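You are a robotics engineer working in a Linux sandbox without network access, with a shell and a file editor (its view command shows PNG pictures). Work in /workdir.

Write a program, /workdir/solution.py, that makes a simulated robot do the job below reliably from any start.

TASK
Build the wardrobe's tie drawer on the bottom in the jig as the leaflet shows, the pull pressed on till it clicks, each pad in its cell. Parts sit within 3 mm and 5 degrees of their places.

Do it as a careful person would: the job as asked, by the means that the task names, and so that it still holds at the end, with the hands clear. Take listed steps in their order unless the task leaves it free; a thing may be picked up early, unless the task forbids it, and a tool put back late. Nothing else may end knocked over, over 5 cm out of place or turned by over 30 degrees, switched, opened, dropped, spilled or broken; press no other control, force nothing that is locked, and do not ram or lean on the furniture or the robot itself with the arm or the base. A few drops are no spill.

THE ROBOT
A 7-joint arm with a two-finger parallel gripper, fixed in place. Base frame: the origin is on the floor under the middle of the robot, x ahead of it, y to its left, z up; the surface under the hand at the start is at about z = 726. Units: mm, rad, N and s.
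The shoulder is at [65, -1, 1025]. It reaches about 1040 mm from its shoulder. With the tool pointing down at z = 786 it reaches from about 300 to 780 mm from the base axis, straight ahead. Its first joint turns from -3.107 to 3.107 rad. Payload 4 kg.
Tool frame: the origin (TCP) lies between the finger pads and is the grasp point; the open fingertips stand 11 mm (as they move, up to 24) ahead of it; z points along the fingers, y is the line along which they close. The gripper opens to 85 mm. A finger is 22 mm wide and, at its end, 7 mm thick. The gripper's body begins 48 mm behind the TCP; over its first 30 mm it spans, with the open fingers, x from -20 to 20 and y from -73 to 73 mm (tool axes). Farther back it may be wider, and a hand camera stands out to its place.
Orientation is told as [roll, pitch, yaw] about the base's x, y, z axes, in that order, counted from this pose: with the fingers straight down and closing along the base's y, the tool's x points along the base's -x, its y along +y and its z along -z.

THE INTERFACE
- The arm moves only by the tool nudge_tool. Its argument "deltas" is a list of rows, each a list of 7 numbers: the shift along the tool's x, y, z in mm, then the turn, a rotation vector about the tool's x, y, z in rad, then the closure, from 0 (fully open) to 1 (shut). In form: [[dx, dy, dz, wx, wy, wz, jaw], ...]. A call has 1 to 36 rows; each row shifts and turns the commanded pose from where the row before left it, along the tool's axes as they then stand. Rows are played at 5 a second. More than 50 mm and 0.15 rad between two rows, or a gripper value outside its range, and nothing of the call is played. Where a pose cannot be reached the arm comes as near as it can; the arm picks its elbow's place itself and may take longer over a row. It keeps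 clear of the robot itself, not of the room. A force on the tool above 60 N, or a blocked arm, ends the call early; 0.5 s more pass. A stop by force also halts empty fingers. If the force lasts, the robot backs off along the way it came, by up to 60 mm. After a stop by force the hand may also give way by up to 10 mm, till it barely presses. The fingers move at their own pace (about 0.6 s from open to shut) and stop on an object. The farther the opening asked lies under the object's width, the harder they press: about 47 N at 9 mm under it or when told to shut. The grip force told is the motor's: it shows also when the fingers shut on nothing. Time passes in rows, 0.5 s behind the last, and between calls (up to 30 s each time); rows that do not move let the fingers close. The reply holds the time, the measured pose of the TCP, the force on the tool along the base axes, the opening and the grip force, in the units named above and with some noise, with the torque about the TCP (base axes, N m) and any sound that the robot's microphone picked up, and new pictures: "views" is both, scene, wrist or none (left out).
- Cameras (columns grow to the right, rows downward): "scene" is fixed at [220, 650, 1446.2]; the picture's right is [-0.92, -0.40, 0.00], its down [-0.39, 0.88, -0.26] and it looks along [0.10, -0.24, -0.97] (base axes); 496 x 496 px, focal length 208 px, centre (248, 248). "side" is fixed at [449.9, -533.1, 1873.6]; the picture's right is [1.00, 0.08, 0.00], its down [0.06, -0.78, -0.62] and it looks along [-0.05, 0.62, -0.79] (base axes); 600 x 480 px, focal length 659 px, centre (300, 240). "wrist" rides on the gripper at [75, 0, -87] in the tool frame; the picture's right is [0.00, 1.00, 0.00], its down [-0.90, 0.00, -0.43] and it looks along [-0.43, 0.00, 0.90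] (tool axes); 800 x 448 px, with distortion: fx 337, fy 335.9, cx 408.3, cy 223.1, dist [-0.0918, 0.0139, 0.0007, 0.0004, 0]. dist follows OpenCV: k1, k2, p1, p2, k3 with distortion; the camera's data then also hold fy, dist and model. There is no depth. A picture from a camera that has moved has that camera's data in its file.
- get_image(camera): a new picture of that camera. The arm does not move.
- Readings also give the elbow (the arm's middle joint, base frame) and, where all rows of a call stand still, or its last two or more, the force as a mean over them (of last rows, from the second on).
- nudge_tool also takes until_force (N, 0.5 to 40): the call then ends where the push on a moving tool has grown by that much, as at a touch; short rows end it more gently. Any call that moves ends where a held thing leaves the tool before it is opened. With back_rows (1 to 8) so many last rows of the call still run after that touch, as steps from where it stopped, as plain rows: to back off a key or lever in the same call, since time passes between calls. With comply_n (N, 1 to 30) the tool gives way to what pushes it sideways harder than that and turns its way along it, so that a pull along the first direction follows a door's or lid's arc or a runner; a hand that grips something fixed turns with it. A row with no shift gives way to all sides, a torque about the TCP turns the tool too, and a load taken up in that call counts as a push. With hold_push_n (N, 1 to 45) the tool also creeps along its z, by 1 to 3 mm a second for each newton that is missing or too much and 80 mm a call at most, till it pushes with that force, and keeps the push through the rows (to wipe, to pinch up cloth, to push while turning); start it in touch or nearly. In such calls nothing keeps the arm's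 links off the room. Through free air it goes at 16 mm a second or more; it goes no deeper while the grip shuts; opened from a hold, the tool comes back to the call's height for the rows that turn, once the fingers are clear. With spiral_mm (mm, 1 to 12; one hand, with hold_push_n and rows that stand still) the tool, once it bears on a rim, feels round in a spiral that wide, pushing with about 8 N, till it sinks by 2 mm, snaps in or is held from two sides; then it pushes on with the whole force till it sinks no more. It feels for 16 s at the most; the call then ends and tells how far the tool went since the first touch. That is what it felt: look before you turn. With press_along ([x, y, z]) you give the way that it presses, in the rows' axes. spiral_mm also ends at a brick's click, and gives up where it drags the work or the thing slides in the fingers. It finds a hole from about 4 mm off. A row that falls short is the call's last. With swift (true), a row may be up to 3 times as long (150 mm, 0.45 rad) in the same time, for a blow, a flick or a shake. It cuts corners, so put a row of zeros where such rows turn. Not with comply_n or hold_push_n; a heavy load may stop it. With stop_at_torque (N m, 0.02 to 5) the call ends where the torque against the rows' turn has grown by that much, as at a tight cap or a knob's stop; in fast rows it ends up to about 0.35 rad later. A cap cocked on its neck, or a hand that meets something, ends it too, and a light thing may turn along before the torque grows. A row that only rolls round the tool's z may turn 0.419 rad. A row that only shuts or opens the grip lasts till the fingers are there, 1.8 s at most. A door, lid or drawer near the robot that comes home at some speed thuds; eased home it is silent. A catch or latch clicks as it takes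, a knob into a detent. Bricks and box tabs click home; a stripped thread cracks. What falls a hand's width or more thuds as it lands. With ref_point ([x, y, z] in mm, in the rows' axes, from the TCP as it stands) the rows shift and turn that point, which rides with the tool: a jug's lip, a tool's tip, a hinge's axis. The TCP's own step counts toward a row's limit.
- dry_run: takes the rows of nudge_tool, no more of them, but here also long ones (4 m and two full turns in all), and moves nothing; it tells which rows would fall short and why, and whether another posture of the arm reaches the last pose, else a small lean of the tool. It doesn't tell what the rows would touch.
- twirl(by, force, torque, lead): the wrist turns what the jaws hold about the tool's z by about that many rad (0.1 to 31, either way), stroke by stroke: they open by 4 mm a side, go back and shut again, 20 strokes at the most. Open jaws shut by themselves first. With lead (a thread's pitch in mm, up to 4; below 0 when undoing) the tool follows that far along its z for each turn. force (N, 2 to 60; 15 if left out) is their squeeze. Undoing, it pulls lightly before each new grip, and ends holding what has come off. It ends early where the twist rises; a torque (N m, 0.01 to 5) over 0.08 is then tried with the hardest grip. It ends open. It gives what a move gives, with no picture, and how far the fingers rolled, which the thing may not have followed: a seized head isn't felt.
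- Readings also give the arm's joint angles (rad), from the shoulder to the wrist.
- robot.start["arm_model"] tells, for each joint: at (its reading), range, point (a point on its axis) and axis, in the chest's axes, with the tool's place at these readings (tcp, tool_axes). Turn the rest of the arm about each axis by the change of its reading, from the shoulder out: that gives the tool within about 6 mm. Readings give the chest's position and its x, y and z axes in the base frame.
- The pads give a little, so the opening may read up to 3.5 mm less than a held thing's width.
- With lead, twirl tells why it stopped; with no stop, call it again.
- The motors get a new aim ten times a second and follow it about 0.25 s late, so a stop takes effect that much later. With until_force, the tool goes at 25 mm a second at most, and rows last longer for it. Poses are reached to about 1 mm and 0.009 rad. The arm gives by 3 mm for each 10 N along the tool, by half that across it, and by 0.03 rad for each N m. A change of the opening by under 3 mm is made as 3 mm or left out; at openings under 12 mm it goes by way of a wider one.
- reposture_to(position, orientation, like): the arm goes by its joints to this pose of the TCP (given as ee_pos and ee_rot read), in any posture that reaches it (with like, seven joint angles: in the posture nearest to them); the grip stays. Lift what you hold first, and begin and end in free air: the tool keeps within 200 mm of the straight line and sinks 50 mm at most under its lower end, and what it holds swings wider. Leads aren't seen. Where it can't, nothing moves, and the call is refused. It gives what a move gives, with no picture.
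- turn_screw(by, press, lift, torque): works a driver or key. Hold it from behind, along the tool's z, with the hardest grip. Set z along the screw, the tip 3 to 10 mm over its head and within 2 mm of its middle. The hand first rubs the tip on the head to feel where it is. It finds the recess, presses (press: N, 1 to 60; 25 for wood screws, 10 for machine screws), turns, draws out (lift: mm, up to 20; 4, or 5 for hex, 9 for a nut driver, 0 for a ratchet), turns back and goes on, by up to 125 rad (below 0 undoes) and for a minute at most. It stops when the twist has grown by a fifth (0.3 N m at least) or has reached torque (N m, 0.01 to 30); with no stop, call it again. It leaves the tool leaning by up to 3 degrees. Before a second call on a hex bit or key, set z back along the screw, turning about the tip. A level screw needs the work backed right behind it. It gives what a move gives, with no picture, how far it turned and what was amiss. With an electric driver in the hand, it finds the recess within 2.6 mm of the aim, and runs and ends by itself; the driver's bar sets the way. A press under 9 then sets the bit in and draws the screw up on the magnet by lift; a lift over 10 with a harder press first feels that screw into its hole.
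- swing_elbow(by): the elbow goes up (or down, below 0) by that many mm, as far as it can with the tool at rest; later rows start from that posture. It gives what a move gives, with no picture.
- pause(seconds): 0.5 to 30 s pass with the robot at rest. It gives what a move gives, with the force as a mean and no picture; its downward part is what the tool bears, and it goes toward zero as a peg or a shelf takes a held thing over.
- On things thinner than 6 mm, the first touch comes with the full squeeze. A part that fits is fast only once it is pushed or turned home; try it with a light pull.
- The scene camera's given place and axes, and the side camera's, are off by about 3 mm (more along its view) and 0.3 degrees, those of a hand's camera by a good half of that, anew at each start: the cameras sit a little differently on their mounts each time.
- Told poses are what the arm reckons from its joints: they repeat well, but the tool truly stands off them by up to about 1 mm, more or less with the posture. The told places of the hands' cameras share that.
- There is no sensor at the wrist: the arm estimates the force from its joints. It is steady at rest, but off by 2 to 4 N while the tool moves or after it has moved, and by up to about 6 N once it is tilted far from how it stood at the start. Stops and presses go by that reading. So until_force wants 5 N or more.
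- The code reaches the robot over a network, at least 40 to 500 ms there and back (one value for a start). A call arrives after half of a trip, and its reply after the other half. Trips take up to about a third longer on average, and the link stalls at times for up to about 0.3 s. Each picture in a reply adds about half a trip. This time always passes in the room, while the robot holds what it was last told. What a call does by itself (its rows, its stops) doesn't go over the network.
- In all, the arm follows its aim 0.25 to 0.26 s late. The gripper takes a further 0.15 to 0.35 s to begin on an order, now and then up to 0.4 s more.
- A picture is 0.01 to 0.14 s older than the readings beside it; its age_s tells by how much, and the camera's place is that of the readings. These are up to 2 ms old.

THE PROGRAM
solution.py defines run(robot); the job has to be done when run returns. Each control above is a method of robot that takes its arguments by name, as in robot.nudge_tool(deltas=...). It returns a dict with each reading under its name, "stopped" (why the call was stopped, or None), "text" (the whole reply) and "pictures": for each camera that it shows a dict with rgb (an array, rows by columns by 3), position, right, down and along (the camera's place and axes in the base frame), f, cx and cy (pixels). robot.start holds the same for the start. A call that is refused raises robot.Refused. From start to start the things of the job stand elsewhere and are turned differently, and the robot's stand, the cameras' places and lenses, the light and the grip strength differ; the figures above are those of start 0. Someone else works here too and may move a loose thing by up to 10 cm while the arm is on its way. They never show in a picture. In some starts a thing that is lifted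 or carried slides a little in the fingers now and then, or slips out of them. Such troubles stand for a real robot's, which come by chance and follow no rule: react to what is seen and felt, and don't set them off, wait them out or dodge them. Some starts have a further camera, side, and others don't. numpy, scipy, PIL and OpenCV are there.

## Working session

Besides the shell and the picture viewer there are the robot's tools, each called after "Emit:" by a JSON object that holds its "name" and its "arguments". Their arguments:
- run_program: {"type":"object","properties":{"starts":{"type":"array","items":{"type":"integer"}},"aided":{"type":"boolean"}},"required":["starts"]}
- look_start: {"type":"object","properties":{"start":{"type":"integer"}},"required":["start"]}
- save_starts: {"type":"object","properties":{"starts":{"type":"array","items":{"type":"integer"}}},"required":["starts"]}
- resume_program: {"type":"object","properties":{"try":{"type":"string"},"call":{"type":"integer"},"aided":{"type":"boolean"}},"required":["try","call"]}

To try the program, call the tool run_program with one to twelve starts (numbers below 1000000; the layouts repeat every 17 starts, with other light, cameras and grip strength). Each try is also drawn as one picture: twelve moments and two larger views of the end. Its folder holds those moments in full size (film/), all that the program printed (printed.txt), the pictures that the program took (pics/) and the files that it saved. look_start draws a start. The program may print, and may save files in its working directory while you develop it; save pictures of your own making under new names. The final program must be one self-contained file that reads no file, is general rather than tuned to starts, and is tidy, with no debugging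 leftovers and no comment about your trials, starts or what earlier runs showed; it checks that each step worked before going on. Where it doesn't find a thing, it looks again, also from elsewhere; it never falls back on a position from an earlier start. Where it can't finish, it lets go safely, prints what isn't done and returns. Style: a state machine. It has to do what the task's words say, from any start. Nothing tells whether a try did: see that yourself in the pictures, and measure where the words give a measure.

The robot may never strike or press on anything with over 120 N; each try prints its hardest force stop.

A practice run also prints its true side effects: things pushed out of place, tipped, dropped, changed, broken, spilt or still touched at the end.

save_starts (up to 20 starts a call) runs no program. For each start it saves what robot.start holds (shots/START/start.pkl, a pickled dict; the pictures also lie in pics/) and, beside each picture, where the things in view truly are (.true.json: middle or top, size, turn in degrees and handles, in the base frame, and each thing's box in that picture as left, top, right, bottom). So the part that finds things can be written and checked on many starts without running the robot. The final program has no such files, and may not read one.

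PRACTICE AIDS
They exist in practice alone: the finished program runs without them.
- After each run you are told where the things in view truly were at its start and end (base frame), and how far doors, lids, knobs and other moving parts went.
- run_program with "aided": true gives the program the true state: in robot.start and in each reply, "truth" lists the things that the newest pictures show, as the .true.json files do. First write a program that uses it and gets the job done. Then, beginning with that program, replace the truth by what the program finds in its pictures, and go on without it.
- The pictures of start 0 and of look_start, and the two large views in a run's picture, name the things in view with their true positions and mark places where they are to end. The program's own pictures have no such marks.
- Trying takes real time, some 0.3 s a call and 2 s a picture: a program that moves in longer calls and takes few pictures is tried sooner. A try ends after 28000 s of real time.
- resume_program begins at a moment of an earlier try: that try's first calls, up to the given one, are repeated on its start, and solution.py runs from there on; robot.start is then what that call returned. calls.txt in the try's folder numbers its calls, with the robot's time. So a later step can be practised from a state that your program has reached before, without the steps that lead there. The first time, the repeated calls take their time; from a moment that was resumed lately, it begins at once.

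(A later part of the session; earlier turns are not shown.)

```bash
cd /workdir; cat src/b_vision.py
```

```text
# ---------------------------------------------------------------- pictures

BRIGHT = (0.4, 0.5, 0.1)
COOL = (-0.8, -0.4, 0.5)
RED = (0.5, -0.7, 0.0)
ANY = (0.0, 0.0, 0.0)


class View:
    """A wrist picture, with the places of the tool and the camera that it was taken from."""

    def __init__(self, picture, tool, eye, opening):
        self.rgb = np.asarray(picture["rgb"], np.uint8)
        self.tool, self.camera, self.opening = tool, tool @ eye, opening
        self.focal = np.array([picture["f"], picture.get("fy", picture["f"])])
        self.centre = np.array([picture["cx"], picture["cy"]]) - 0.5
        self.dist = np.array(picture.get("dist", np.zeros(5)), float)

    def pixels(self, local):
        """Where points given in the camera's axes show."""
        x, y = np.clip(np.moveaxis(local[..., :2] / np.maximum(local[..., 2:], 1e-3), -1, 0), -2, 2)
        k1, k2, p1, p2, k3 = self.dist
        r2 = x * x + y * y
        gain = 1 + r2 * (k1 + r2 * (k2 + r2 * k3))
        bent = np.stack([x * gain + 2 * p1 * x * y + p2 * (r2 + 2 * x * x),
                         y * gain + p1 * (r2 + 2 * y * y) + 2 * p2 * x * y], -1)
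        return bent * self.focal + self.centre

    def shows(self, local):
        """Which points, in the camera's axes, lie in the picture and not behind the fingers."""
        pixels = self.pixels(local)
        inside = np.all((pixels > 4) & (pixels < np.array(self.rgb.shape[1::-1]) - 5), -1)
        x, y = np.moveaxis((pixels - self.centre) / self.focal, -1, 0)
        half, below = self.opening / 2, y - 0.03 - 0.09 * (self.opening / 85) ** 2
        finger = ((below > 0) & (np.abs(local[..., 0]) > half + 1.5) & (np.abs(x) > half / 140)
                  & (np.abs(x) < half / 125 + 0.12 + 1.2 * below + 3 * np.maximum(y - 0.3, 0)))
        return inside & ~finger & (y < 0.59)

    def colours(self, pixels):
        return np.stack([map_coordinates(self.rgb[..., k], [pixels[..., 1], pixels[..., 0]], np.float32,
                                         order=1, mode="nearest") for k in range(3)], -1)

    def colours_at(self, points):
        return self.colours(self.pixels(self.camera.inverse(points)))

    def plan(self, frame, half, step):
        """The picture laid on a square of frame's xy plane (rows along y), and where that is seen."""
        local = self.camera.inverse(grid(frame, half, step))
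        image = cv2.remap(self.rgb, self.pixels(local).astype(np.float32), None, cv2.INTER_LINEAR,
                          borderMode=cv2.BORDER_REPLICATE)
        return image.astype(np.float32), self.shows(local)


def grid(frame, half, step):
    ticks = np.arange(-round(half / step), round(half / step) + 1) * step
    return frame(np.stack(np.meshgrid(ticks, ticks, [0.0]), -1)[:, :, 0])


def warmth(image):
    return (image[..., 0] - image[..., 2]) / (image.sum(-1) + 30)


def edges(pairs, tint, pitch):
    """Rows of (point, outward normal, direction, tint) along edges that run anticlockwise round a face.

    The tint is the mix of colours that falls off outwards; ANY takes any change of colour.
    """
    rows = []
    for start, end in np.array(pairs, float):
        length = np.linalg.norm(end - start)
        along, count = (end - start) / length, max(2, round(length / pitch))
        rows += [[*(start + along * length * (k + 0.5) / count), *np.cross(along, UP), *along, *tint] for k in range(count)]
    return np.array(rows)


def silhouette(size, rounding, eye, marks, tint):
    """Such rows for the outline of a box with rounded edges under the origin, as seen from eye.

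    They are set at marks, which are distances from the middle of the edges along x, y and z.
    """
    rows, middle = [], -UP * size[2] / 2
    for k, signs, side in product(range(3), product((-1, 1), repeat=2), (-1, 1)):
        along, outward = np.eye(3)[k], np.insert(signs, k, 0)
        corner = middle + outward * (np.divide(size, 2) - rounding)
        sight = (eye - corner) * (1 - along)
        normal = rotation(along * side * np.arccos(min(1, rounding / np.linalg.norm(sight)))) @ unit(sight)
        if np.all(normal * outward >= 0):
            rows += [[*(corner + rounding * normal + mark * along), *normal, *along, *tint] for mark in marks[k]]
    return np.array(rows)


def rectangle(half_x, half_y, corner):
    x, y = half_x - corner, half_y - corner
    return [((-x, -half_y, 0), (x, -half_y, 0)), ((half_x, -y, 0), (half_x, y, 0)),
            ((x, half_y, 0), (-x, half_y, 0)), ((-half_x, y, 0), (-half_x, -y, 0))]


def trace(view, local, outline, reach):
    """Looks across each visible outline point for its edge, `local` being the thing's frame
    in the camera's axes. Returns those points, the pixels found and the directions looked in."""
    outline = outline(local.inverse.p)
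    outline = outline[view.shows(local(outline[:, :3]))]
    points, normals, directions, tints = np.split(outline, 4, axis=1)
    pixels = view.pixels(local(points))
    along = view.pixels(local(points + 0.1 * directions)) - pixels
    across = along[:, ::-1] * [1, -1] / (np.linalg.norm(along, axis=1, keepdims=True) + 1e-12)
    across *= np.sign(np.sum((view.pixels(local(points + 0.1 * normals)) - pixels) * across, 1))[:, None]
    steps = np.arange(-reach - 2, reach + 2.01, 0.25)
    profile = view.colours(pixels[:, None] + steps[:, None] * across[:, None])
    change = -4 * gaussian_filter1d(profile, 2.5, axis=1, order=1, mode="nearest")
    fall = np.where(tints.any(1)[:, None], np.einsum("nsc,nc->ns", change, tints),
                    np.linalg.norm(change, axis=2) / 1.7)
    best = np.clip(np.argmax(np.minimum(fall, 15 + fall / 10) * (1 - 0.4 * (steps / (reach + 2)) ** 2), 1),
                   2, len(steps) - 3)
    rows = np.arange(len(best))
    for _ in range(4):
        best = np.clip(best + np.sign(fall[rows, best + 1] - fall[rows, best - 1]).astype(int), 2, len(steps) - 3)
    before, peak, after = (fall[rows, best + k] for k in (-2, 0, 2))
    offset = steps[best] + 0.25 * np.clip((before - after) / (before - 2 * peak + after - 1e-9), -3, 3)
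    offset[(peak < 2.5) | (np.abs(offset) > reach)] = 1e3
    return outline, pixels + offset[:, None] * across, across


def fit_outline(views, outline, placement, spread, reaches, bloom=0.3):
    """Finds the parameters, each about 0 +- spread, that lay outline(eye) on its pictures.

    All edges may show displaced outwards by about bloom pixels. Also returns the share of the
    visible points that then lie on an edge, for the outline's ends and for its flanks (along x).
    """
    spread = np.append(spread, bloom)
    x = np.zeros(len(spread))

    def misses(x):
        return np.concatenate([np.sum((view.pixels(placement(view, x)(seen[:, :3])) - pixels) * across, 1)
                               for view, (seen, pixels, across) in zip(views, found)]) + x[-1]

    for reach in reaches:
        found = [trace(view, placement(view, x), outline, reach) for view in views]
        soft = max(0.35, reach / 4)
        for _ in range(4):
            miss = misses(x)
            slope = np.stack([(misses(x + step) - miss) * 1e3 for step in np.diag(spread) / 1e3], 1)
            weight = (np.abs(miss) < 100) / (soft ** 2 + miss ** 2)
            x -= spread * np.linalg.solve(slope.T * weight @ slope + np.eye(len(x)),
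                                          slope.T * weight @ miss + x / spread)
    hit = np.abs(misses(x)) < 0.5 + bloom
    end = np.concatenate([np.abs(seen[:, 6]) < 0.7 for seen, _, _ in found])
    return x[:-1], np.array([hit[group].sum() / max(group.sum(), 4) for group in (end, ~end)])


def fit_frame(views, outline, frame, spread, reaches, bloom=0.3):
    """Refines the placement of a thing; spread is in mm and degrees about its own axes."""
    step, shares = fit_outline(views, outline, lambda view, x: view.camera.inverse @ frame.moved(x),
                               np.maximum(spread, 1e-4) * np.repeat([1, DEG], 3), reaches, bloom)
    return frame.moved(step), shares


def correlate(image, seen, template):
    """Normalised correlation over the seen pixels, weighted by the share of the template seen."""
    used = np.isfinite(template).astype(np.float32)
    pattern = np.nan_to_num(template).astype(np.float32)
    seen = seen.astype(np.float32)
    image = image.astype(np.float32) * seen

    def total(a, b):
        return cv2.filter2D(a, -1, b, borderType=cv2.BORDER_CONSTANT)

    count = np.maximum(total(seen, used), 1)
    mean_image, mean_pattern = total(image, used) / count, total(seen, pattern) / count
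    common = total(image, pattern) / count - mean_image * mean_pattern
    own = np.maximum(total(image * image, used) / count - mean_image ** 2, 1e-4)
    other = np.maximum(total(seen, pattern ** 2) / count - mean_pattern ** 2, 1e-3)
    return common / np.sqrt(own * other) * np.sqrt(count / used.sum())


def patch(half, step, yaw):
    """How far each cell of a square patch of a plan lies from a thing's middle, along and across it."""
    return np.moveaxis(np.abs(grid(Frame(R=spin(-yaw)), half, step)[..., :2]), -1, 0)
```

```bash
cd /workdir; cat src/c_jig.py
```

```text
# ---------------------------------------------------------------- the jig and the bench

BOTTOM_HEIGHT = 741.0
BENCH = -21.0
FELT = (113.5, 89.5)
BOTTOM = (138.0, 102.0)


def felt_outline(eye):
    return edges(rectangle(*FELT, corner=4), COOL, 6)


def find_jig(view):
    """The drawer bottom is a felt rectangle in a wooden border; its front faces the robot."""
    step, half = 6.0, 600
    centre = Frame([*view.camera.p[:2], BOTTOM_HEIGHT])
    image, seen = view.plan(centre, half, step)
    best, jig = 0.0, None
    for yaw in np.arange(0, 180, 3) * DEG:
        x, y = patch(180, step, yaw)
        template = np.where((x < BOTTOM[0]) & (y < BOTTOM[1]), 1.0, np.nan)
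        template[(x < FELT[0]) & (y < FELT[1])] = 0
        score = correlate(warmth(image), seen, template)
        row, column = np.unravel_index(np.argmax(score), score.shape)
        if score[row, column] > best:
            best = score[row, column]
            jig = centre @ Frame.level(column * step - half, row * step - half, 0, yaw)
    if best < 0.7:
        return None
    if jig.inverse([0, 0, 0])[1] > 0:
        jig = jig.moved([0, 0, 0, 0, 0, np.pi])
    jig, shares = fit_frame([view], felt_outline, jig, [5, 5, 5, 0, 0, 3], (8, 4, 2))
    return jig if shares.min() > 0.6 else None


def calibrate(views, eye):
    """Finds the jig's place and the camera's seat on the hand together, from the felt's edges."""
    def placement(view, x):
        return (view.tool @ eye.moved(x[:6])).inverse.moved(x[6:12])

    spread = [2, 2, 3, 0.003, 0.003, 0.003, 4, 4, 4, 0.0005, 0.0005, 0.02]
    x, shares = fit_outline(views, felt_outline, placement, spread, (12, 6, 3, 2))
    return Frame.level(*x[6:9], x[11]), eye.moved(x[:6]), shares.min()


def fingertip(gap):
    """How far the fingertips stand ahead of the TCP."""
    return np.interp(gap, (0, 12, 34, 48, 60, 85), (23.7, 24.5, 23.3, 21.5, 19, 11))


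def hand_points(gap):
    """Points on the outside of the fingers, the hand and its camera, in the tool's axes."""
    half, tip = gap / 2, fingertip(gap)
    profile = [(11, half, tip), (11, half + 8, tip), (11, half + 12, tip - 20), (11, half + 14, tip - 37),
               (20, min(half + 31, 73), tip - 51), (20, 73, -60), (45, 45, -130), (45, 45, -290)]
    rings = np.vstack([np.linspace(a, b, count, endpoint=False)
                       for a, b, count in zip(profile, profile[1:], (2, 3, 2, 2, 3, 6, 6))])
    points = rings[:, None] * [(x, y, 1) for x in (-1, -0.5, 0, 0.5, 1) for y in (-1, 1)]
    return np.vstack([*points, [(x, y, z) for x, z in ((56, -94), (95, -77), (105, -99)) for y in (-22, 0, 22)]])


@dataclass
class Block:
    """Something that fills the room under a rectangle."""
    top: Frame
    half: tuple

    def covers(self, points, margin):
        return np.all(np.abs(self.top.inverse(points)[..., :2]) < np.add(self.half, margin), -1)


RACK_FLOOR, SLOT_FLOOR, COMB_TOP = -16.0, -6.0, 2.0
JIG = [Block(Frame((0, 0, -10)), (159, 123)), Block(Frame((0, 0, 0)), (151, 115))]
RACKS = [Block(Frame((-280, 0, RACK_FLOOR)), (91, 80)), Block(Frame((255, 0, RACK_FLOOR)), (77, 80))]
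COMBS = [Block(Frame((rack.top.p[0], y, COMB_TOP)), (rack.half[0], 5)) for rack in RACKS for y in (-75, 75)]
BENCH_EDGE = -200.0


def ground(points):
    """The height on which a loose part would stand there; nan in the jig and off the bench."""
    height = np.where(RACKS[0].covers(points, 0) | RACKS[1].covers(points, 0), RACK_FLOOR, BENCH)
    return np.where(JIG[0].covers(points, 0) | (points[..., 1] < BENCH_EDGE), np.nan, height)


def leaflet_height(y):
    """Leaflets lean back on their stands along the far side of the bench."""
    return BENCH + np.clip((y - 218) * 2.0, 0, 270)


class Room:
    """Tells how high things stand: the known blocks, and what a picture shows around a thing."""
    STEP, HALF = 3.0, 210.0

    def __init__(self, blocks, view=None, thing=None):
        self.blocks, self.clutter = [*JIG, *RACKS, *COMBS, *blocks], None
        if view is None:
            return
        self.centre = np.array([*thing.top.p[:2], BENCH])
        image, seen = view.plan(Frame(self.centre), self.HALF, self.STEP)
        points = grid(Frame(self.centre), self.HALF, self.STEP)
        image = cv2.blur(image, (2, 2))
        tone, light = warmth(image), image.sum(-1)
        bench = seen & (np.abs(tone - np.percentile(tone[seen], 25)) < 0.032)
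        level = light / np.median(light[bench])
        bench &= (level > 0.45) & (level < 1.35) & (np.abs(2 * image[..., 1] / (image[..., ::2].sum(-1) + 1) - 1) < 0.12)
        own = thing.covers(points, 8)
        free = cv2.morphologyEx((bench | own).astype(np.uint8), cv2.MORPH_CLOSE, np.ones((2, 2)))
        patches = cv2.connectedComponents(free)[1]
        free = patches == patches[len(patches) // 2, len(patches) // 2]
        known = np.any([block.covers(points, 10) for block in self.blocks], 0)
        leaflets = leaflet_height(points[..., 1])
        shaded = np.maximum.accumulate(~free & (leaflets > BENCH + 25), 0) & ~own
        height = np.maximum(np.where(shaded, leaflets, BENCH), np.where(seen & ~free & ~known, BENCH + 35, BENCH))
        self.clutter = cv2.dilate(height.astype(np.float32), np.ones((3, 3)))

    def heights(self, points, margin):
        height = leaflet_height(points[:, 1])
        if self.clutter is not None:
            cells = np.round((points[:, :2] - self.centre[:2] + self.HALF) / self.STEP).astype(int)
            inside = np.all((cells >= 0) & (cells < len(self.clutter)), 1)
            height[inside] = self.clutter[cells[inside, 1], cells[inside, 0]]
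        for block in self.blocks:
            height = np.where(block.covers(points, margin), np.maximum(height, block.top.p[2]), height)
        return height

    def overlap(self, tool, gap, margin):
        """How far each point of the hand lies under the top of what stands there."""
        points = tool(hand_points(gap))
        return self.heights(points, margin) - points[:, 2]


class Sketch:
    """The straight edges that several views show round a place, for finding a fallen part of some length."""
    HALF, STEP, LEVEL, BINS = 240.0, 0.8, 20.0, 12

    def __init__(self, views, around, room, length):
        self.centre, self.room, self.length = np.array([*around[:2], self.LEVEL]), room, length
        self.eyes, self.strokes, self.nearness = [view.camera.p for view in views], [], []
        for view in views:
            image, seen = view.plan(Frame(self.centre), self.HALF, self.STEP)
            layers = 16 * np.sqrt(image.mean(-1)), 80 + 500 * warmth(cv2.blur(image, (3, 3)))
            found = [cv2.createLineSegmentDetector().detect(np.uint8(np.clip(layer, 0, 255)))[0] for layer in layers]
            ends = np.vstack([np.reshape(ends, (-1, 2, 2)) for ends in found if ends is not None])
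            bins, nearness = self.bin(ends[:, 1] - ends[:, 0]), []
            for k in range(self.BINS):
                strokes = np.int32(ends[(bins - k + 1) % self.BINS < 3].round())
                blank = cv2.polylines(np.ones(seen.shape, np.uint8), strokes, False, 0)
                nearness.append(np.where(seen, np.clip(1.3 - cv2.distanceTransform(blank, cv2.DIST_L2, 3) / 3, 0, 1), 0.4))
            self.nearness.append(np.float32(nearness))
            ends = ends[np.linalg.norm(ends[:, 1] - ends[:, 0], axis=1) > 30 / self.STEP]
            self.strokes.append(self.centre + np.pad(ends * self.STEP - self.HALF, ((0, 0), (0, 0), (0, 1))))
        self.lines = self.triangulate()

    def bin(self, directions):
        return np.round(np.arctan2(directions[..., 1], directions[..., 0]) * self.BINS / np.pi).astype(int) % self.BINS

    def support(self, points, directions):
        """How well the views agree on an edge through each point that is not one of a known thing."""
        total = 0.0
        for eye, nearness in zip(self.eyes, self.nearness):
            sight = (points - eye) / (points[..., 2:] - eye[2])
            cells = np.round((eye + sight * (self.LEVEL - eye[2]) - self.centre + self.HALF) / self.STEP)
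            cells = np.clip(cells, 0, nearness.shape[1] - 1).astype(int)
            total += nearness[self.bin(directions - sight * directions[..., 2:]), cells[..., 1], cells[..., 0]]
        free = points[..., 2] > self.room.heights(points.reshape(-1, 3), 2.5).reshape(points.shape[:-1]) + 2.5
        return (total / len(self.eyes)) ** 2 * free

    def triangulate(self):
        """The best supported long edges in space, as (middle, direction)."""
        ends = []
        for (eye, strokes), (other, crossing) in permutations(zip(self.eyes, self.strokes), 2):
            normals, rays = unit(np.cross(*np.moveaxis(crossing - other, 1, 0))), strokes - eye
            shares = (normals @ (other - eye))[:, None, None] / (np.einsum("nc,sec->nse", normals, rays) + 1e-9)
            met = eye + shares[..., None] * rays
            ends.append(met[np.all((met[..., 2] > BENCH) & (met[..., 2] < 110), -1)])
        ends = np.vstack(ends)
        middles, directions = ends.mean(1), unit(ends[:, 1] - ends[:, 0])
        points = middles[:, None] + np.linspace(-1, 1, 15)[:, None] * min(70, 0.4 * self.length) * directions[:, None]
        score = self.support(points, directions[:, None]).mean(1) * (np.abs(directions[:, 2]) < 0.65)
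        lines = []
        while score.max(initial=0) > 0.25 and len(lines) < 50:
            k = np.argmax(score)
            lines.append((middles[k], directions[k]))
            score[np.linalg.norm(np.cross(ends - middles[k], directions[k]), axis=-1).max(1) < 2.5] = 0
        return lines

    def rectangles(self, width, rolls):
        """The best placements of such a face, x along it and z facing up, with their support."""
        marks, count, found = np.arange(-self.length, self.length, 3.0)[:, None], round(self.length / 3), []
        for (middle, along), roll, side in product(self.lines, np.radians(rolls), (-1, 1)):
            across = rotation(along * roll) @ unit(np.cross(UP, along))
            axis = middle + side * width / 2 * across + marks * along
            flanks = np.min([np.convolve(self.support(axis + s * width * across, along), np.ones(count) / count, "valid")
                             for s in (-0.5, 0.5)], 0)
            ends = maximum_filter1d(np.mean([self.support(axis + s * width * across, across) for s in (-0.3, 0, 0.3)], 0), 2)
            score = flanks + (ends[:len(flanks)] + ends[-len(flanks):]) / 4 + 0.1 * (roll == 0)
            k = np.argmax(score)
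            R = np.array([along, across, np.cross(along, across)]).T
            found.append((score[k], Frame(axis[k] + along * self.length / 2, R)))
        return sorted(found, key=lambda item: -item[0])[:8]
```

```bash
cd /workdir; cat src/c_parts.py
```

```text
# ---------------------------------------------------------------- the parts

@dataclass
class Take:
    """A way to take a fallen part."""
    tool: Frame
    gap: float          # how far the jaws are open on the way in
    width: float        # and once they hold it
    held: Frame         # the part in the tool's axes
    merit: float
    depth: float        # how far the fingers reach along it
    upright: bool = False       # whether it can be stood in its slot from this grip


class Part:
    """A part of the kit. Its axes: the origin amid its top face, x along it, z up."""
    turns = 1           # in how many turns about z it looks the same
    sides = 2           # from how many sides it can be gripped
    leans = (0, 10, -10, 20, -20)       # how the hand may lean along it, in degrees
    rolls = (0, 4, -4, 8, -8)           # and how it may lean across it
    spans = (1,)        # along which of its axes the jaws can span it
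    marks = (0,)        # where along it it can be taken after a fall
    grip_at = 0.0       # how far from its middle it is gripped, so that its near end shows
    dowels = tail = 0.0     # how far its dowels and its dovetails stand out
    outward = 0.0       # how far towards its -y it is set in, to clear the ends that it joins

    def __init__(self, name, size, home):
        self.name, self.size = name, size
        self.home = Frame.level(*home[:3], home[3] * DEG)
        self.pose = None        # where it stands
        self.store = None       # where it can be put back
        self.bearing = np.zeros(3)      # where its x axis pointed when it left the fingers

    @property
    def block(self):
        return Block(self.pose, (self.size[0] / 2, self.size[1] / 2))

    @property
    def gap(self):
        return self.size[1] + 13

    @property
    def foot(self):
        return -UP * (self.size[2] + self.dowels)

    @property
    def middle(self):
        return -UP * self.size[2] / 2

    @property
    def corners(self):
        return np.array([(x * self.size[0], y * self.size[1], z)
                         for x, y, z in product((-0.5, 0.5), (-0.5, 0.5), (0, self.foot[2]))])

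    def top_at(self, p):
        """How high its top is when it stands at p."""
        return ground(p) - self.foot[2]

    def stands(self, pose):
        return bool(pose.tilt < 8 * DEG and abs(pose.p[2] - self.top_at(pose.p)) < 7)

    def grounded(self, view, pose):
        """Pose stood level on the ground, where the view shows it."""
        sight = view.camera.p - pose.p
        return Frame.level(*(pose.p + sight * np.nan_to_num(self.top_at(pose.p) - pose.p[2]) / sight[2]), pose.yaw)

    def alike(self, pose):
        """The placements in which the part looks the same."""
        return [pose @ Frame(R=spin(2 * np.pi * k / self.turns)) for k in range(self.turns)]

    def grips(self):
        """Tool poses, in the part's axes, that hold it across its width."""
        for side, lean, roll in product(range(self.sides), np.radians(self.leans), np.radians(self.rolls)):
            yaw = 2 * np.pi * side / self.sides
            R = spin(yaw) @ rotation([roll, 0, 0]) @ rotation([0, lean, 0]) @ FINGERS_DOWN
            depth = self.depth - 11 * abs(np.sin(lean)) - self.size[1] / 2 * abs(np.sin(roll))
            tips = -heading(yaw) * (self.grip_at + self.depth / 2 * np.tan(lean)) - UP * depth
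            yield Frame(tips - R[:, 2] * fingertip(self.size[1]), R)

    def extent(self, direction):
        """How far it reaches from its middle that way."""
        return np.min(np.divide(self.size, 2) / np.maximum(np.abs(self.pose.R.T @ direction), 1e-6))

    def takes(self):
        """The ways to take it from above however it lies."""
        for k, side, lean, depth, mark in product(self.spans, (-1, 1), np.radians((0, 25, -25)), (24, 18, 13, 9, 5), self.marks):
            closing = side * self.pose.R[:, k]
            if abs(closing[2]) < 0.75:
                ahead = rotation(closing * lean) @ unit(closing * closing[2] - UP)
                half = self.extent(ahead)
                depth = min(depth, 2 * half - 1)
                tool = Frame(self.pose(self.middle + (mark, 0, 0)) + ahead * (depth - half - fingertip(self.size[k])),
                             np.array([np.cross(closing, ahead), closing, ahead]).T)
                yield Take(tool, self.size[k] + 16, self.size[k], tool.inverse @ self.pose, min(depth, 18) - abs(mark) / 15, depth)

    def layings(self, held):
        """Tool poses, with their costs, that lay it in the empty rack so that it settles the right way up."""
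        for yaw, lean in product(np.arange(4) * np.pi / 2, np.radians((0, 25, -25, 45, -40, 55))):
            tool = tool_frame(RACKS[0].top.p, yaw, heading(yaw + np.pi / 2) * lean)
            tilt = np.arccos(min(1, abs((tool @ held).R[2, 2]))) / DEG
            yield raised(tool, RACK_FLOOR - (tool @ held)(self.corners)[:, 2].min()), max(0, tilt - 35)

    def locate(self, views, around, others):
        """The placements, tilted or not, in which the views show such parts, other than the known ones."""
        sketch = Sketch(views, around, Room([other.block for other in others]), self.size[0] + 2 * self.tail)
        flanks = np.array(list(product(np.linspace(-0.45, 0.45, 19), (-0.5, 0.5), (0, -1)))) * self.size
        askew, found = np.arange(10, 59, 4), []
        for k in (1, 2):
            rolls, leans = ((0, *askew, *-askew), [0]) if self.size[k] > 20 else ((-25, 0, 25), range(-32, 33, 8))
            for (score, face), lean, x, y in product(sketch.rectangles(self.size[k], rolls), leans, (-1, 1), (-1, 1)):
                box = face.moved([0, 0, 0, lean * DEG, 0, 0]).moved([0, 0, -self.size[3 - k] / 2, (k - 1) * np.pi / 2, 0, 0])
                pose = box @ Frame(R=np.diag([x, y, x * y])) @ Frame(-self.middle)
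                score += sketch.support(pose(flanks), pose.R[:, 0]).mean() / 2 + self.cuts_shown(sketch, pose)
                score -= np.clip(sketch.room.heights(pose(flanks), 0) - pose(flanks)[:, 2] - 3, 0, 20).mean() / 10
                found.append((score + 0.2 * pose.R[2, 2] + 0.05 * self.bearing @ pose.R[:, 0], pose))
        return strongest(found, 1.0, np.inf)

    def cuts_shown(self, sketch, pose):
        """Above 0 if the sketch has the cuts that the part would show, lying at pose."""
        return 0.0

    def fit(self, view, guess, spread, reaches):
        return fit_frame([view], lambda eye: self.edges, guess, spread, reaches)

    def measure(self, view, guess):
        """Its place at rest near guess, if the picture shows it there."""
        pose, shares = self.fit(view, guess, (4, 4, 0.5, 0, 0, 3), (12, 6, 3, 2))
        NOTE('measure', fmt(guess.inverse @ pose), shares.round(2))
        return pose if shares.min() > 0.55 else None

    def in_place(self, view):
        """How it sits at its home, if the picture shows it there."""
        pose, shares = self.fit(view, self.home, (1, 1, 0.1, 0, 0, 0.5), (4, 3, 2))
        NOTE('HOME', self.name, fmt(self.home.inverse @ pose), shares.round(2))
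        return pose if shares[1] > 0.4 else None

    def follow(self, view, guess):
        """Its place in the fingers, where it may have slid or tilted."""
        best, most = None, 0.0
        for slide in (*range(0, 1 - int(self.depth), -3), 3):
            pose, shares = self.fit(view, raised(guess, slide), (3, 0.3, 3, 0, 2, 0.3), (5, 3, 2, 2))
            if shares.min() > 0.5 and shares.sum() > most + 0.1:
                best, most = pose, shares.sum()
        NOTE('follow', best and fmt(guess.inverse @ best), round(most, 2))
        return best


class Panel(Part):
    """A wall or divider. Grooves open towards its +y; notches are cut into its top, slits into its foot."""
    depth, spans, marks = 22.0, (2,), (0, 15, -15, 30, -30, 70, -70)

    def __init__(self, name, size, home, rack, entry, joint, grooves=(), notches=(), slits=(), grip_at=0.0, tail=0.0,
                 recess=0.0, trestle=(-290, COMB_TOP, 1)):
        super().__init__(name, size, home)
        self.pose = self.store = Frame.level(rack[0], 0, SLOT_FLOOR + size[2], rack[1] * DEG)
        self.entry, self.joint, self.grip_at, self.dark, self.trestle = entry, joint, grip_at, recess > 0, trestle
        self.turns = 1 if grooves else 2
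        self.tail, self.dowels = tail, 7.0 if tail else 0.0
        self.cuts = np.array([(middle + x, 0, -size[2] * share) for cuts, *span in
                              ((grooves, 0.1, 0.9), (notches, 0.1, 0.45), (slits, 0.55, 0.9))
                              for middle, _ in cuts for x in (-3.3, 3.3) for share in np.linspace(*span, 5)])
        self.outward = 0.55 if recess else 0.25 if grooves and not tail else 0.0
        self.edges = self.top_edges(list(grooves), list(notches), tail, recess)

    def stands(self, pose):
        """One that has fallen is always stood in its slot afresh."""
        return False

    def top_at(self, p):
        return SLOT_FLOOR + self.size[2] if ground(p) == RACK_FLOOR else super().top_at(p)

    def top_edges(self, grooves, notches, tail, recess):
        half, side = self.size[0] / 2, self.size[1] / 2
        tint, end = ANY if self.dark else BRIGHT, min(side - 1, 2.5)

        def height(x):
            return -2.0 if abs(x) < recess else 0.0

        def stretches(cuts):
            marks = [-half, half] + [middle + s * width / 2 for middle, width in cuts for s in (-1, 1)]
            marks = sorted(marks + ([-recess, -recess, recess, recess] if recess else []))
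            return [(a + 1.5, b - 1.5, height((a + b) / 2)) for a, b in zip(marks[::2], marks[1::2]) if b - a > 5]

        def walls(middle, width, low, high):
            a, b, z = middle - width / 2, middle + width / 2, height(middle) if width < 20 else 0.0
            return [((a, low, z), (a, high, z)), ((b, high, z), (b, low, z))]

        flanks = [((b, side, z), (a, side, z)) for a, b, z in stretches(grooves + notches)]
        flanks += [((a, -side, z), (b, -side, z)) for a, b, z in stretches(notches)]
        cuts = [wall for cut in grooves for wall in walls(*cut, side - 3.4, side - 1.2)]
        cuts += [walls(*cut, -end, end)[1] for cut in notches]
        cuts += walls(0, 2 * recess, -end, end) if recess else []
        x = half + tail
        ends = [((x, -end, 0), (x, end, 0)), ((-x, end, 0), (-x, -end, 0))]
        return np.vstack([edges(flanks, tint, 3), edges(ends, tint, 0.5)] + ([edges(cuts, BRIGHT, 0.5)] if cuts else []))

    def cuts_shown(self, sketch, pose):
        up = pose.R[2, 1]
        if abs(up) < 0.5 or (up < 0 and self.turns == 1):
            return 0.0
        points = self.cuts + (0, np.sign(up) * self.size[1] / 2, 0)
        return max(sketch.support(pose(points + (x, 0, 0)), pose.R[:, 2]).mean() for x in (-2, 0, 2)) - 0.2

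    def takes(self):
        """Also by its faces. If it lies flat the hand comes in aslant, and closing swings it up."""
        yield from super().takes()
        thickness, aslant = self.size[1], np.arctan2(self.pose.R[2, 1], self.pose.R[2, 2])
        for side, swing, depth, mark in product((-1, 1), np.radians((0, 15, 30, 40, 50)), (18, 13, 10), self.marks):
            swing *= np.sign(aslant)
            if abs(aslant - swing) < 52 * DEG and depth * abs(np.tan(swing)) < 16:
                span = thickness / np.cos(swing) + depth * abs(np.tan(swing))
                grip = Frame((mark, 0, fingertip(thickness) - depth), spin(np.pi * (side < 0)) @ FINGERS_DOWN)
                corner = Frame((0, -np.sign(aslant) * thickness / 2, 0))
                tool = self.pose @ corner @ Frame(R=rotation([-swing, 0, 0])) @ Frame(corner.p * -span / thickness) @ grip
                yield Take(tool, span + 9 + 8 * (swing == 0), thickness, grip.inverse,
                           20 + depth / 2 - abs(swing) * 8 - abs(mark) / 15, depth, upright=True)

    def layings(self, held):
        """Flat on a rack, with room for a finger under its top, which lies at x and faces the given way."""
        x, z, facing = self.trestle
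        inward, face = np.array([facing, 0, 0]), np.sign(self.pose.R[2, 1]) * UP
        yield Frame((x, 0, z + self.size[1] / 2), np.array([np.cross(face, inward), face, inward]).T) @ held.inverse, 0

    def measure(self, view, guess):
        fits = [self.fit(view, guess @ Frame(R=spin(yaw)), (4, 3, 0.5, 0, 0, 2), (10, 5, 3, 2)) for yaw in (0, np.pi)]
        NOTE('measure', [(fmt(guess.inverse @ f), s.round(2)) for f, s in fits])
        pose, shares = max(fits, key=lambda fit: fit[1].sum())
        return pose if shares.min() > 0.55 else None

    def search(self, view):
        """Looks for a narrow top face of the right length, standing on the bench or in a rack."""
        step, half = 1.5, 330
        length, inner, outer = (round(v / step) for v in (self.size[0], self.size[1] / 2 - 1.8, self.size[1] / 2 + 2.5))
        found = []
        for floor, top in ((BENCH, BENCH - self.foot[2]), (RACK_FLOOR, SLOT_FLOOR + self.size[2])):
            centre = Frame([*view.camera.p[:2], top])
            image, seen = view.plan(centre, half, step)
            light, tone = image @ np.float32([0.6, 0.4, 0]), warmth(image)
            bench = np.median(light[seen])
            wood = seen & (tone > np.percentile(tone[seen], 20) + 0.05) & ((light < 0.85 * bench) if self.dark else (light > bench))
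            layers = np.dstack([light, wood, ground(grid(centre, half, step)) == floor]).astype(np.float32)
            middle = (len(layers) - 1) / 2
            for yaw in np.arange(0, 180, 1.5):
                turned = cv2.warpAffine(layers, cv2.getRotationMatrix2D((middle, middle), yaw, 1), layers.shape[:2])
                light = turned[..., 0]
                falls = [np.roll(light, s * inner, 0) - np.roll(light, s * outer, 0) for s in (-1, 1)]
                ridge = np.clip(np.minimum(*(np.abs(falls) if self.dark else falls)) / 15, 0, 1) * turned[..., 1]
                beyond = cv2.blur(ridge, (10, 1))
                reach = length // 2 + 10
                score = cv2.blur(ridge, (length, 1)) - 0.3 * (np.roll(beyond, reach, 1) + np.roll(beyond, -reach, 1))
                score *= turned[..., 2]
                row, column = np.unravel_index(np.argmax(score), score.shape)
                pose = centre @ Frame(R=spin(yaw * DEG)) @ Frame(((column - middle) * step, (row - middle) * step, 0))
                found.append((score[row, column], pose))
        return strongest(found, 0.4, 20)


class Pull(Part):
    """The edge pull: a plate with a lip at -y and a channel for the drawer front at +y."""
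    depth, grip_at, entry, joint = 10.5, 5.0, (9, 3), 45
    CHANNEL = 8.8
    edges = edges(rectangle(45, 17, corner=2), BRIGHT, 2)

    def grips(self):
        """Only those from which the camera sees the ribs at its end."""
        return [grip for grip in super().grips() if abs(grip(CAMERA_IN_TOOL)[0]) > 56]

    def search(self, view):
        step, half = 3.0, 390
        centre = Frame([*view.camera.p[:2], BENCH + self.size[2]])
        image, seen = view.plan(centre, half, step)
        white = image.min(-1) / np.median(image.min(-1)[seen])
        found = []
        for yaw in np.arange(0, 180, 5) * DEG:
            x, y = patch(63, step, yaw)
            template = np.where((x < 55) & (y < 27), 0.0, np.nan)
            template[(x < 45) & (y < 17)] = 1
            score = correlate(np.clip(white, 1, 1.4), seen, template)
            row, column = np.unravel_index(np.argmax(score), score.shape)
            found.append((score[row, column], centre @ Frame.level(column * step - half, row * step - half, 0, yaw)))
        return strongest(found, 0.6, 40)

    def channel_side(self, view, pose):
        """Above 0 if the channel lies on pose's +y side: the middle rib, seen at the end, is nearer to it."""
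        end = 45 * np.sign(pose.inverse(view.camera.p)[0])
        across, down = np.meshgrid([-0.5, 0, 0.5], np.arange(-7, -2.9, 0.5))
        ribs = [np.mean(view.colours_at(pose(np.stack([np.full(across.shape, end), across + y, down], -1))))
                for y in (1.6, -1.6)]
        return (ribs[0] - ribs[1]) / (sum(ribs) + 20)


class Pad(Part):
    """A square pad with rounded edges: a blue cushion, or a red ring pad of three rolls."""
    sides, depth, spans = 4, 18.0, (0, 1)
    leans = (0, 12, -12, 22, -22, 32, -32)

    def __init__(self, name, cell, ribbed):
        height, self.rounding, self.turns = (30, 5.4, 2) if ribbed else (34, 9.3, 4)
        super().__init__(name, (48, 48, height), (*cell, height, 0))
        self.ribbed = ribbed

    def outline(self, eye):
        flat = 24 - self.rounding
        across = np.r_[np.linspace(-flat, -13, 4), -2, 0, 2, np.linspace(13, flat, 4)] if self.ribbed else np.linspace(-flat, flat, 11)
        upright = np.linspace(-1, 1, 5) * (self.size[2] / 2 - self.rounding)
        return silhouette(self.size, self.rounding, eye, (across, across, upright), BRIGHT)

    def masked(self, view):
        """The view with all that has the pad's colour in white, and the rest in black."""
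        image = view.rgb.astype(np.float32) + 6
        greys = image[(np.ptp(image, axis=2) < 0.3 * image.max(2)) & (image.max(2) > 50)]
        grey = np.median(greys[warmth(greys) <= np.median(warmth(greys))], 0)
        red, green, blue = np.moveaxis(np.log(cv2.GaussianBlur(image, (3, 3), 0.6) / grey), -1, 0)
        strength = np.minimum(red - green - 0.55, blue - green + 0.45) if self.ribbed else blue - red - 0.25
        masked = copy(view)
        masked.rgb = np.repeat(np.clip(0.5 + strength / 0.2, 0, 1)[..., None] * 100, 3, axis=2).astype(np.uint8)
        return masked

    def fit(self, view, guess, spread, reaches):
        return fit_frame([self.masked(view)], self.outline, guess, spread, reaches, bloom=0.7)

    def search(self, view):
        step, half = 2.0, 400
        centre = Frame([*view.camera.p[:2], BENCH + self.size[2] - self.rounding])
        image, seen = self.masked(view).plan(centre, half, step)
        mask = cv2.morphologyEx((seen & (image[..., 0] > 50)).astype(np.uint8), cv2.MORPH_CLOSE, np.ones((3, 3)))
        depth = cv2.distanceTransform(mask, cv2.DIST_L2, 5) * step
        slope = [cv2.Sobel(cv2.GaussianBlur(mask.astype(np.float32), (0, 0), 1.5), -1, *d) for d in ((1, 0), (0, 1))]
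        fourfold = np.hypot(*slope) * np.exp(4j * np.arctan2(slope[1], slope[0]))
        rows, columns = np.indices(mask.shape)
        found = []
        while depth.max() > 13 and len(found) < 8:
            row, column = np.unravel_index(np.argmax(depth), depth.shape)
            distance = np.hypot(rows - row, columns - column) * step
            near = (distance < 33) & (mask > 0)
            if depth.max() < 34:
                found.append(centre @ Frame.level(columns[near].mean() * step - half, rows[near].mean() * step - half,
                                                  self.rounding, np.angle(fourfold[distance < 38].sum()) / 4))
            depth[distance < max(40, 1.6 * depth.max())] = 0
        return found

    def locate(self, views, around, others):
        step, half = 4.0, 240
        masks, levels = [self.masked(view) for view in views], np.arange(BENCH - 8, 110, step)
        points = np.array([grid(Frame([*around[:2], z]), half, step) for z in levels])
        seen = np.array([mask.shows(mask.camera.inverse(points)) for mask in masks])
        filled = np.array([mask.colours_at(points)[..., 0] > 30 for mask in masks])
        depth = distance_transform_edt(np.all(filled | ~seen, 0) & (seen.sum(0) > 1)) * step
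        depth[(levels < BENCH + 12) | (levels > 90)] = 0
        for other in others:
            depth[np.linalg.norm(points - other.pose(other.middle), axis=-1) < 30 * isinstance(other, Pad)] = 0
        found = []
        while depth.max() > 12 and len(found) < 4:
            centre = points[depth > depth.max() - 0.1][0]
            depth[np.linalg.norm((points - centre)[..., :2], axis=-1) < 38] = 0
            fits = [fit_frame(masks, self.outline, Frame(centre, spin(yaw) @ rotation([tilt, 0, 0])) @ Frame(-self.middle),
                              (6, 6, 6, 12, 12, 12), (12, 6, 3, 2), bloom=0.5)
                    for yaw, tilt in product(np.arange(0, 180, 30) * DEG, np.arange(0, 180, 45) * DEG)]
            pose, shares = max(fits, key=lambda fit: fit[1].sum() + 0.1 * abs(fit[0].R[2, 2]))
            NOTE('located', fmt(pose), shares.round(2))
            flipped = pose @ Frame(2 * self.middle, rotation([np.pi, 0, 0]))
            found.append((shares.mean(), pose if pose.R[2, 2] > 0 else flipped))
        return strongest(found, 0.4, 30)

    def in_place(self, view):
        """Shadows in the cell take on a ring pad's colour, so its rolls are fitted instead."""
        pose, shares = self.fit(view, self.home, (3, 3, 12, 0, 0, 3), (16, 8, 4, 2))
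        NOTE('HOME', self.name, fmt(self.home.inverse @ pose), shares.round(2))
        if shares.mean() < 0.5 or np.any(np.abs(pose.p - self.home.p) > (6, 6, 13)):
            return None
        level = self.home, (3, 3, 0.1, 0, 0, 3), (7, 4, 2) if self.ribbed else (12, 6, 3, 2)
        rolls = np.vstack([edges(np.add(rectangle(22.8, 6.6, 3), (0, y, -2.5)), RED, 1.5) for y in (-16, 0, 16)])
        return (fit_frame([view], lambda eye: rolls, *level, bloom=0.7) if self.ribbed else self.fit(view, *level))[0]

    def measure(self, view, guess):
        """A ring pad's x axis runs along its rolls."""
        pose = super().measure(view, guess)
        if pose and self.ribbed:
            face = cv2.GaussianBlur(view.plan(pose, 16, 1.0)[0][..., 0], (0, 0), 1)
            if np.abs(np.diff(face, axis=0)).sum() < np.abs(np.diff(face, axis=1)).sum():
                return pose @ Frame(R=spin(np.pi / 2))
        return pose


def strongest(found, least, apart):
    """The best few of (score, placement), each some way from the better ones."""
    kept = []
    for score, pose in sorted(found, key=lambda item: -item[0]):
        if score > least and all(np.linalg.norm(pose.p[:2] - other.p[:2]) > apart for other in kept):
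            NOTE('candidate', round(float(score), 2), fmt(pose))
            kept.append(pose)
    return kept[:4]


def kit():
    """The parts in the leaflet's order, with their places in the drawer: x, y, top, yaw."""
    side = dict(size=(179, 12, 48), entry=(7, 2), joint=70, grooves=[(-31, 7), (31, 7)], grip_at=18, tail=6.5,
                trestle=(179, 30, -1))
    wall = dict(entry=(48, 40), joint=120, grooves=[(-120, 9.5), (-58.5, 7), (0, 7), (58.5, 7), (120, 9.5)])
    long = dict(size=(235, 6, 36), entry=(48, 40), joint=117, notches=[(-58.5, 9), (0, 9), (58.5, 9)])
    short = dict(size=(187, 6, 36), entry=(60, 40), joint=93, slits=[(-31, 7), (31, 7)], grip_at=13)
    return [
        Panel("left side", home=(-120, 0, 48, -90), rack=(-205, -90), **side),
        Panel("right side", home=(120, 0, 48, 90), rack=(-255, 90), **side),
        Panel("front", (276, 12, 60), home=(0, -96, 60, 0), rack=(-355, -90), recess=45.5, trestle=(331, 30, 1), **wall),
        Panel("back", (276, 12, 48), home=(0, 96, 48, 180), rack=(-305, -90), **wall),
        Panel("near long divider", home=(0, -31, 36, 0), rack=(195, 90), **long),
        Panel("far long divider", home=(0, 31, 36, 0), rack=(225, 90), **long),
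        Panel("left short divider", home=(-58.5, 0, 36, 90), rack=(255, 90), **short),
        Panel("middle short divider", home=(0, 0, 36, 90), rack=(285, 90), **short),
        Panel("right short divider", home=(58.5, 0, 36, 90), rack=(315, 90), **short),
        Pull("pull", (90, 34, 11), (0, -104.8, 60, 0)),
        Pad("left watch cushion", (-87.75, -62), ribbed=False),
        Pad("middle watch cushion", (-29.25, -62), ribbed=False),
        Pad("right watch cushion", (29.25, -62), ribbed=False),
        Pad("near ring pad", (87.75, 0), ribbed=True),
        Pad("far ring pad", (87.75, 62), ribbed=True),
    ]
```

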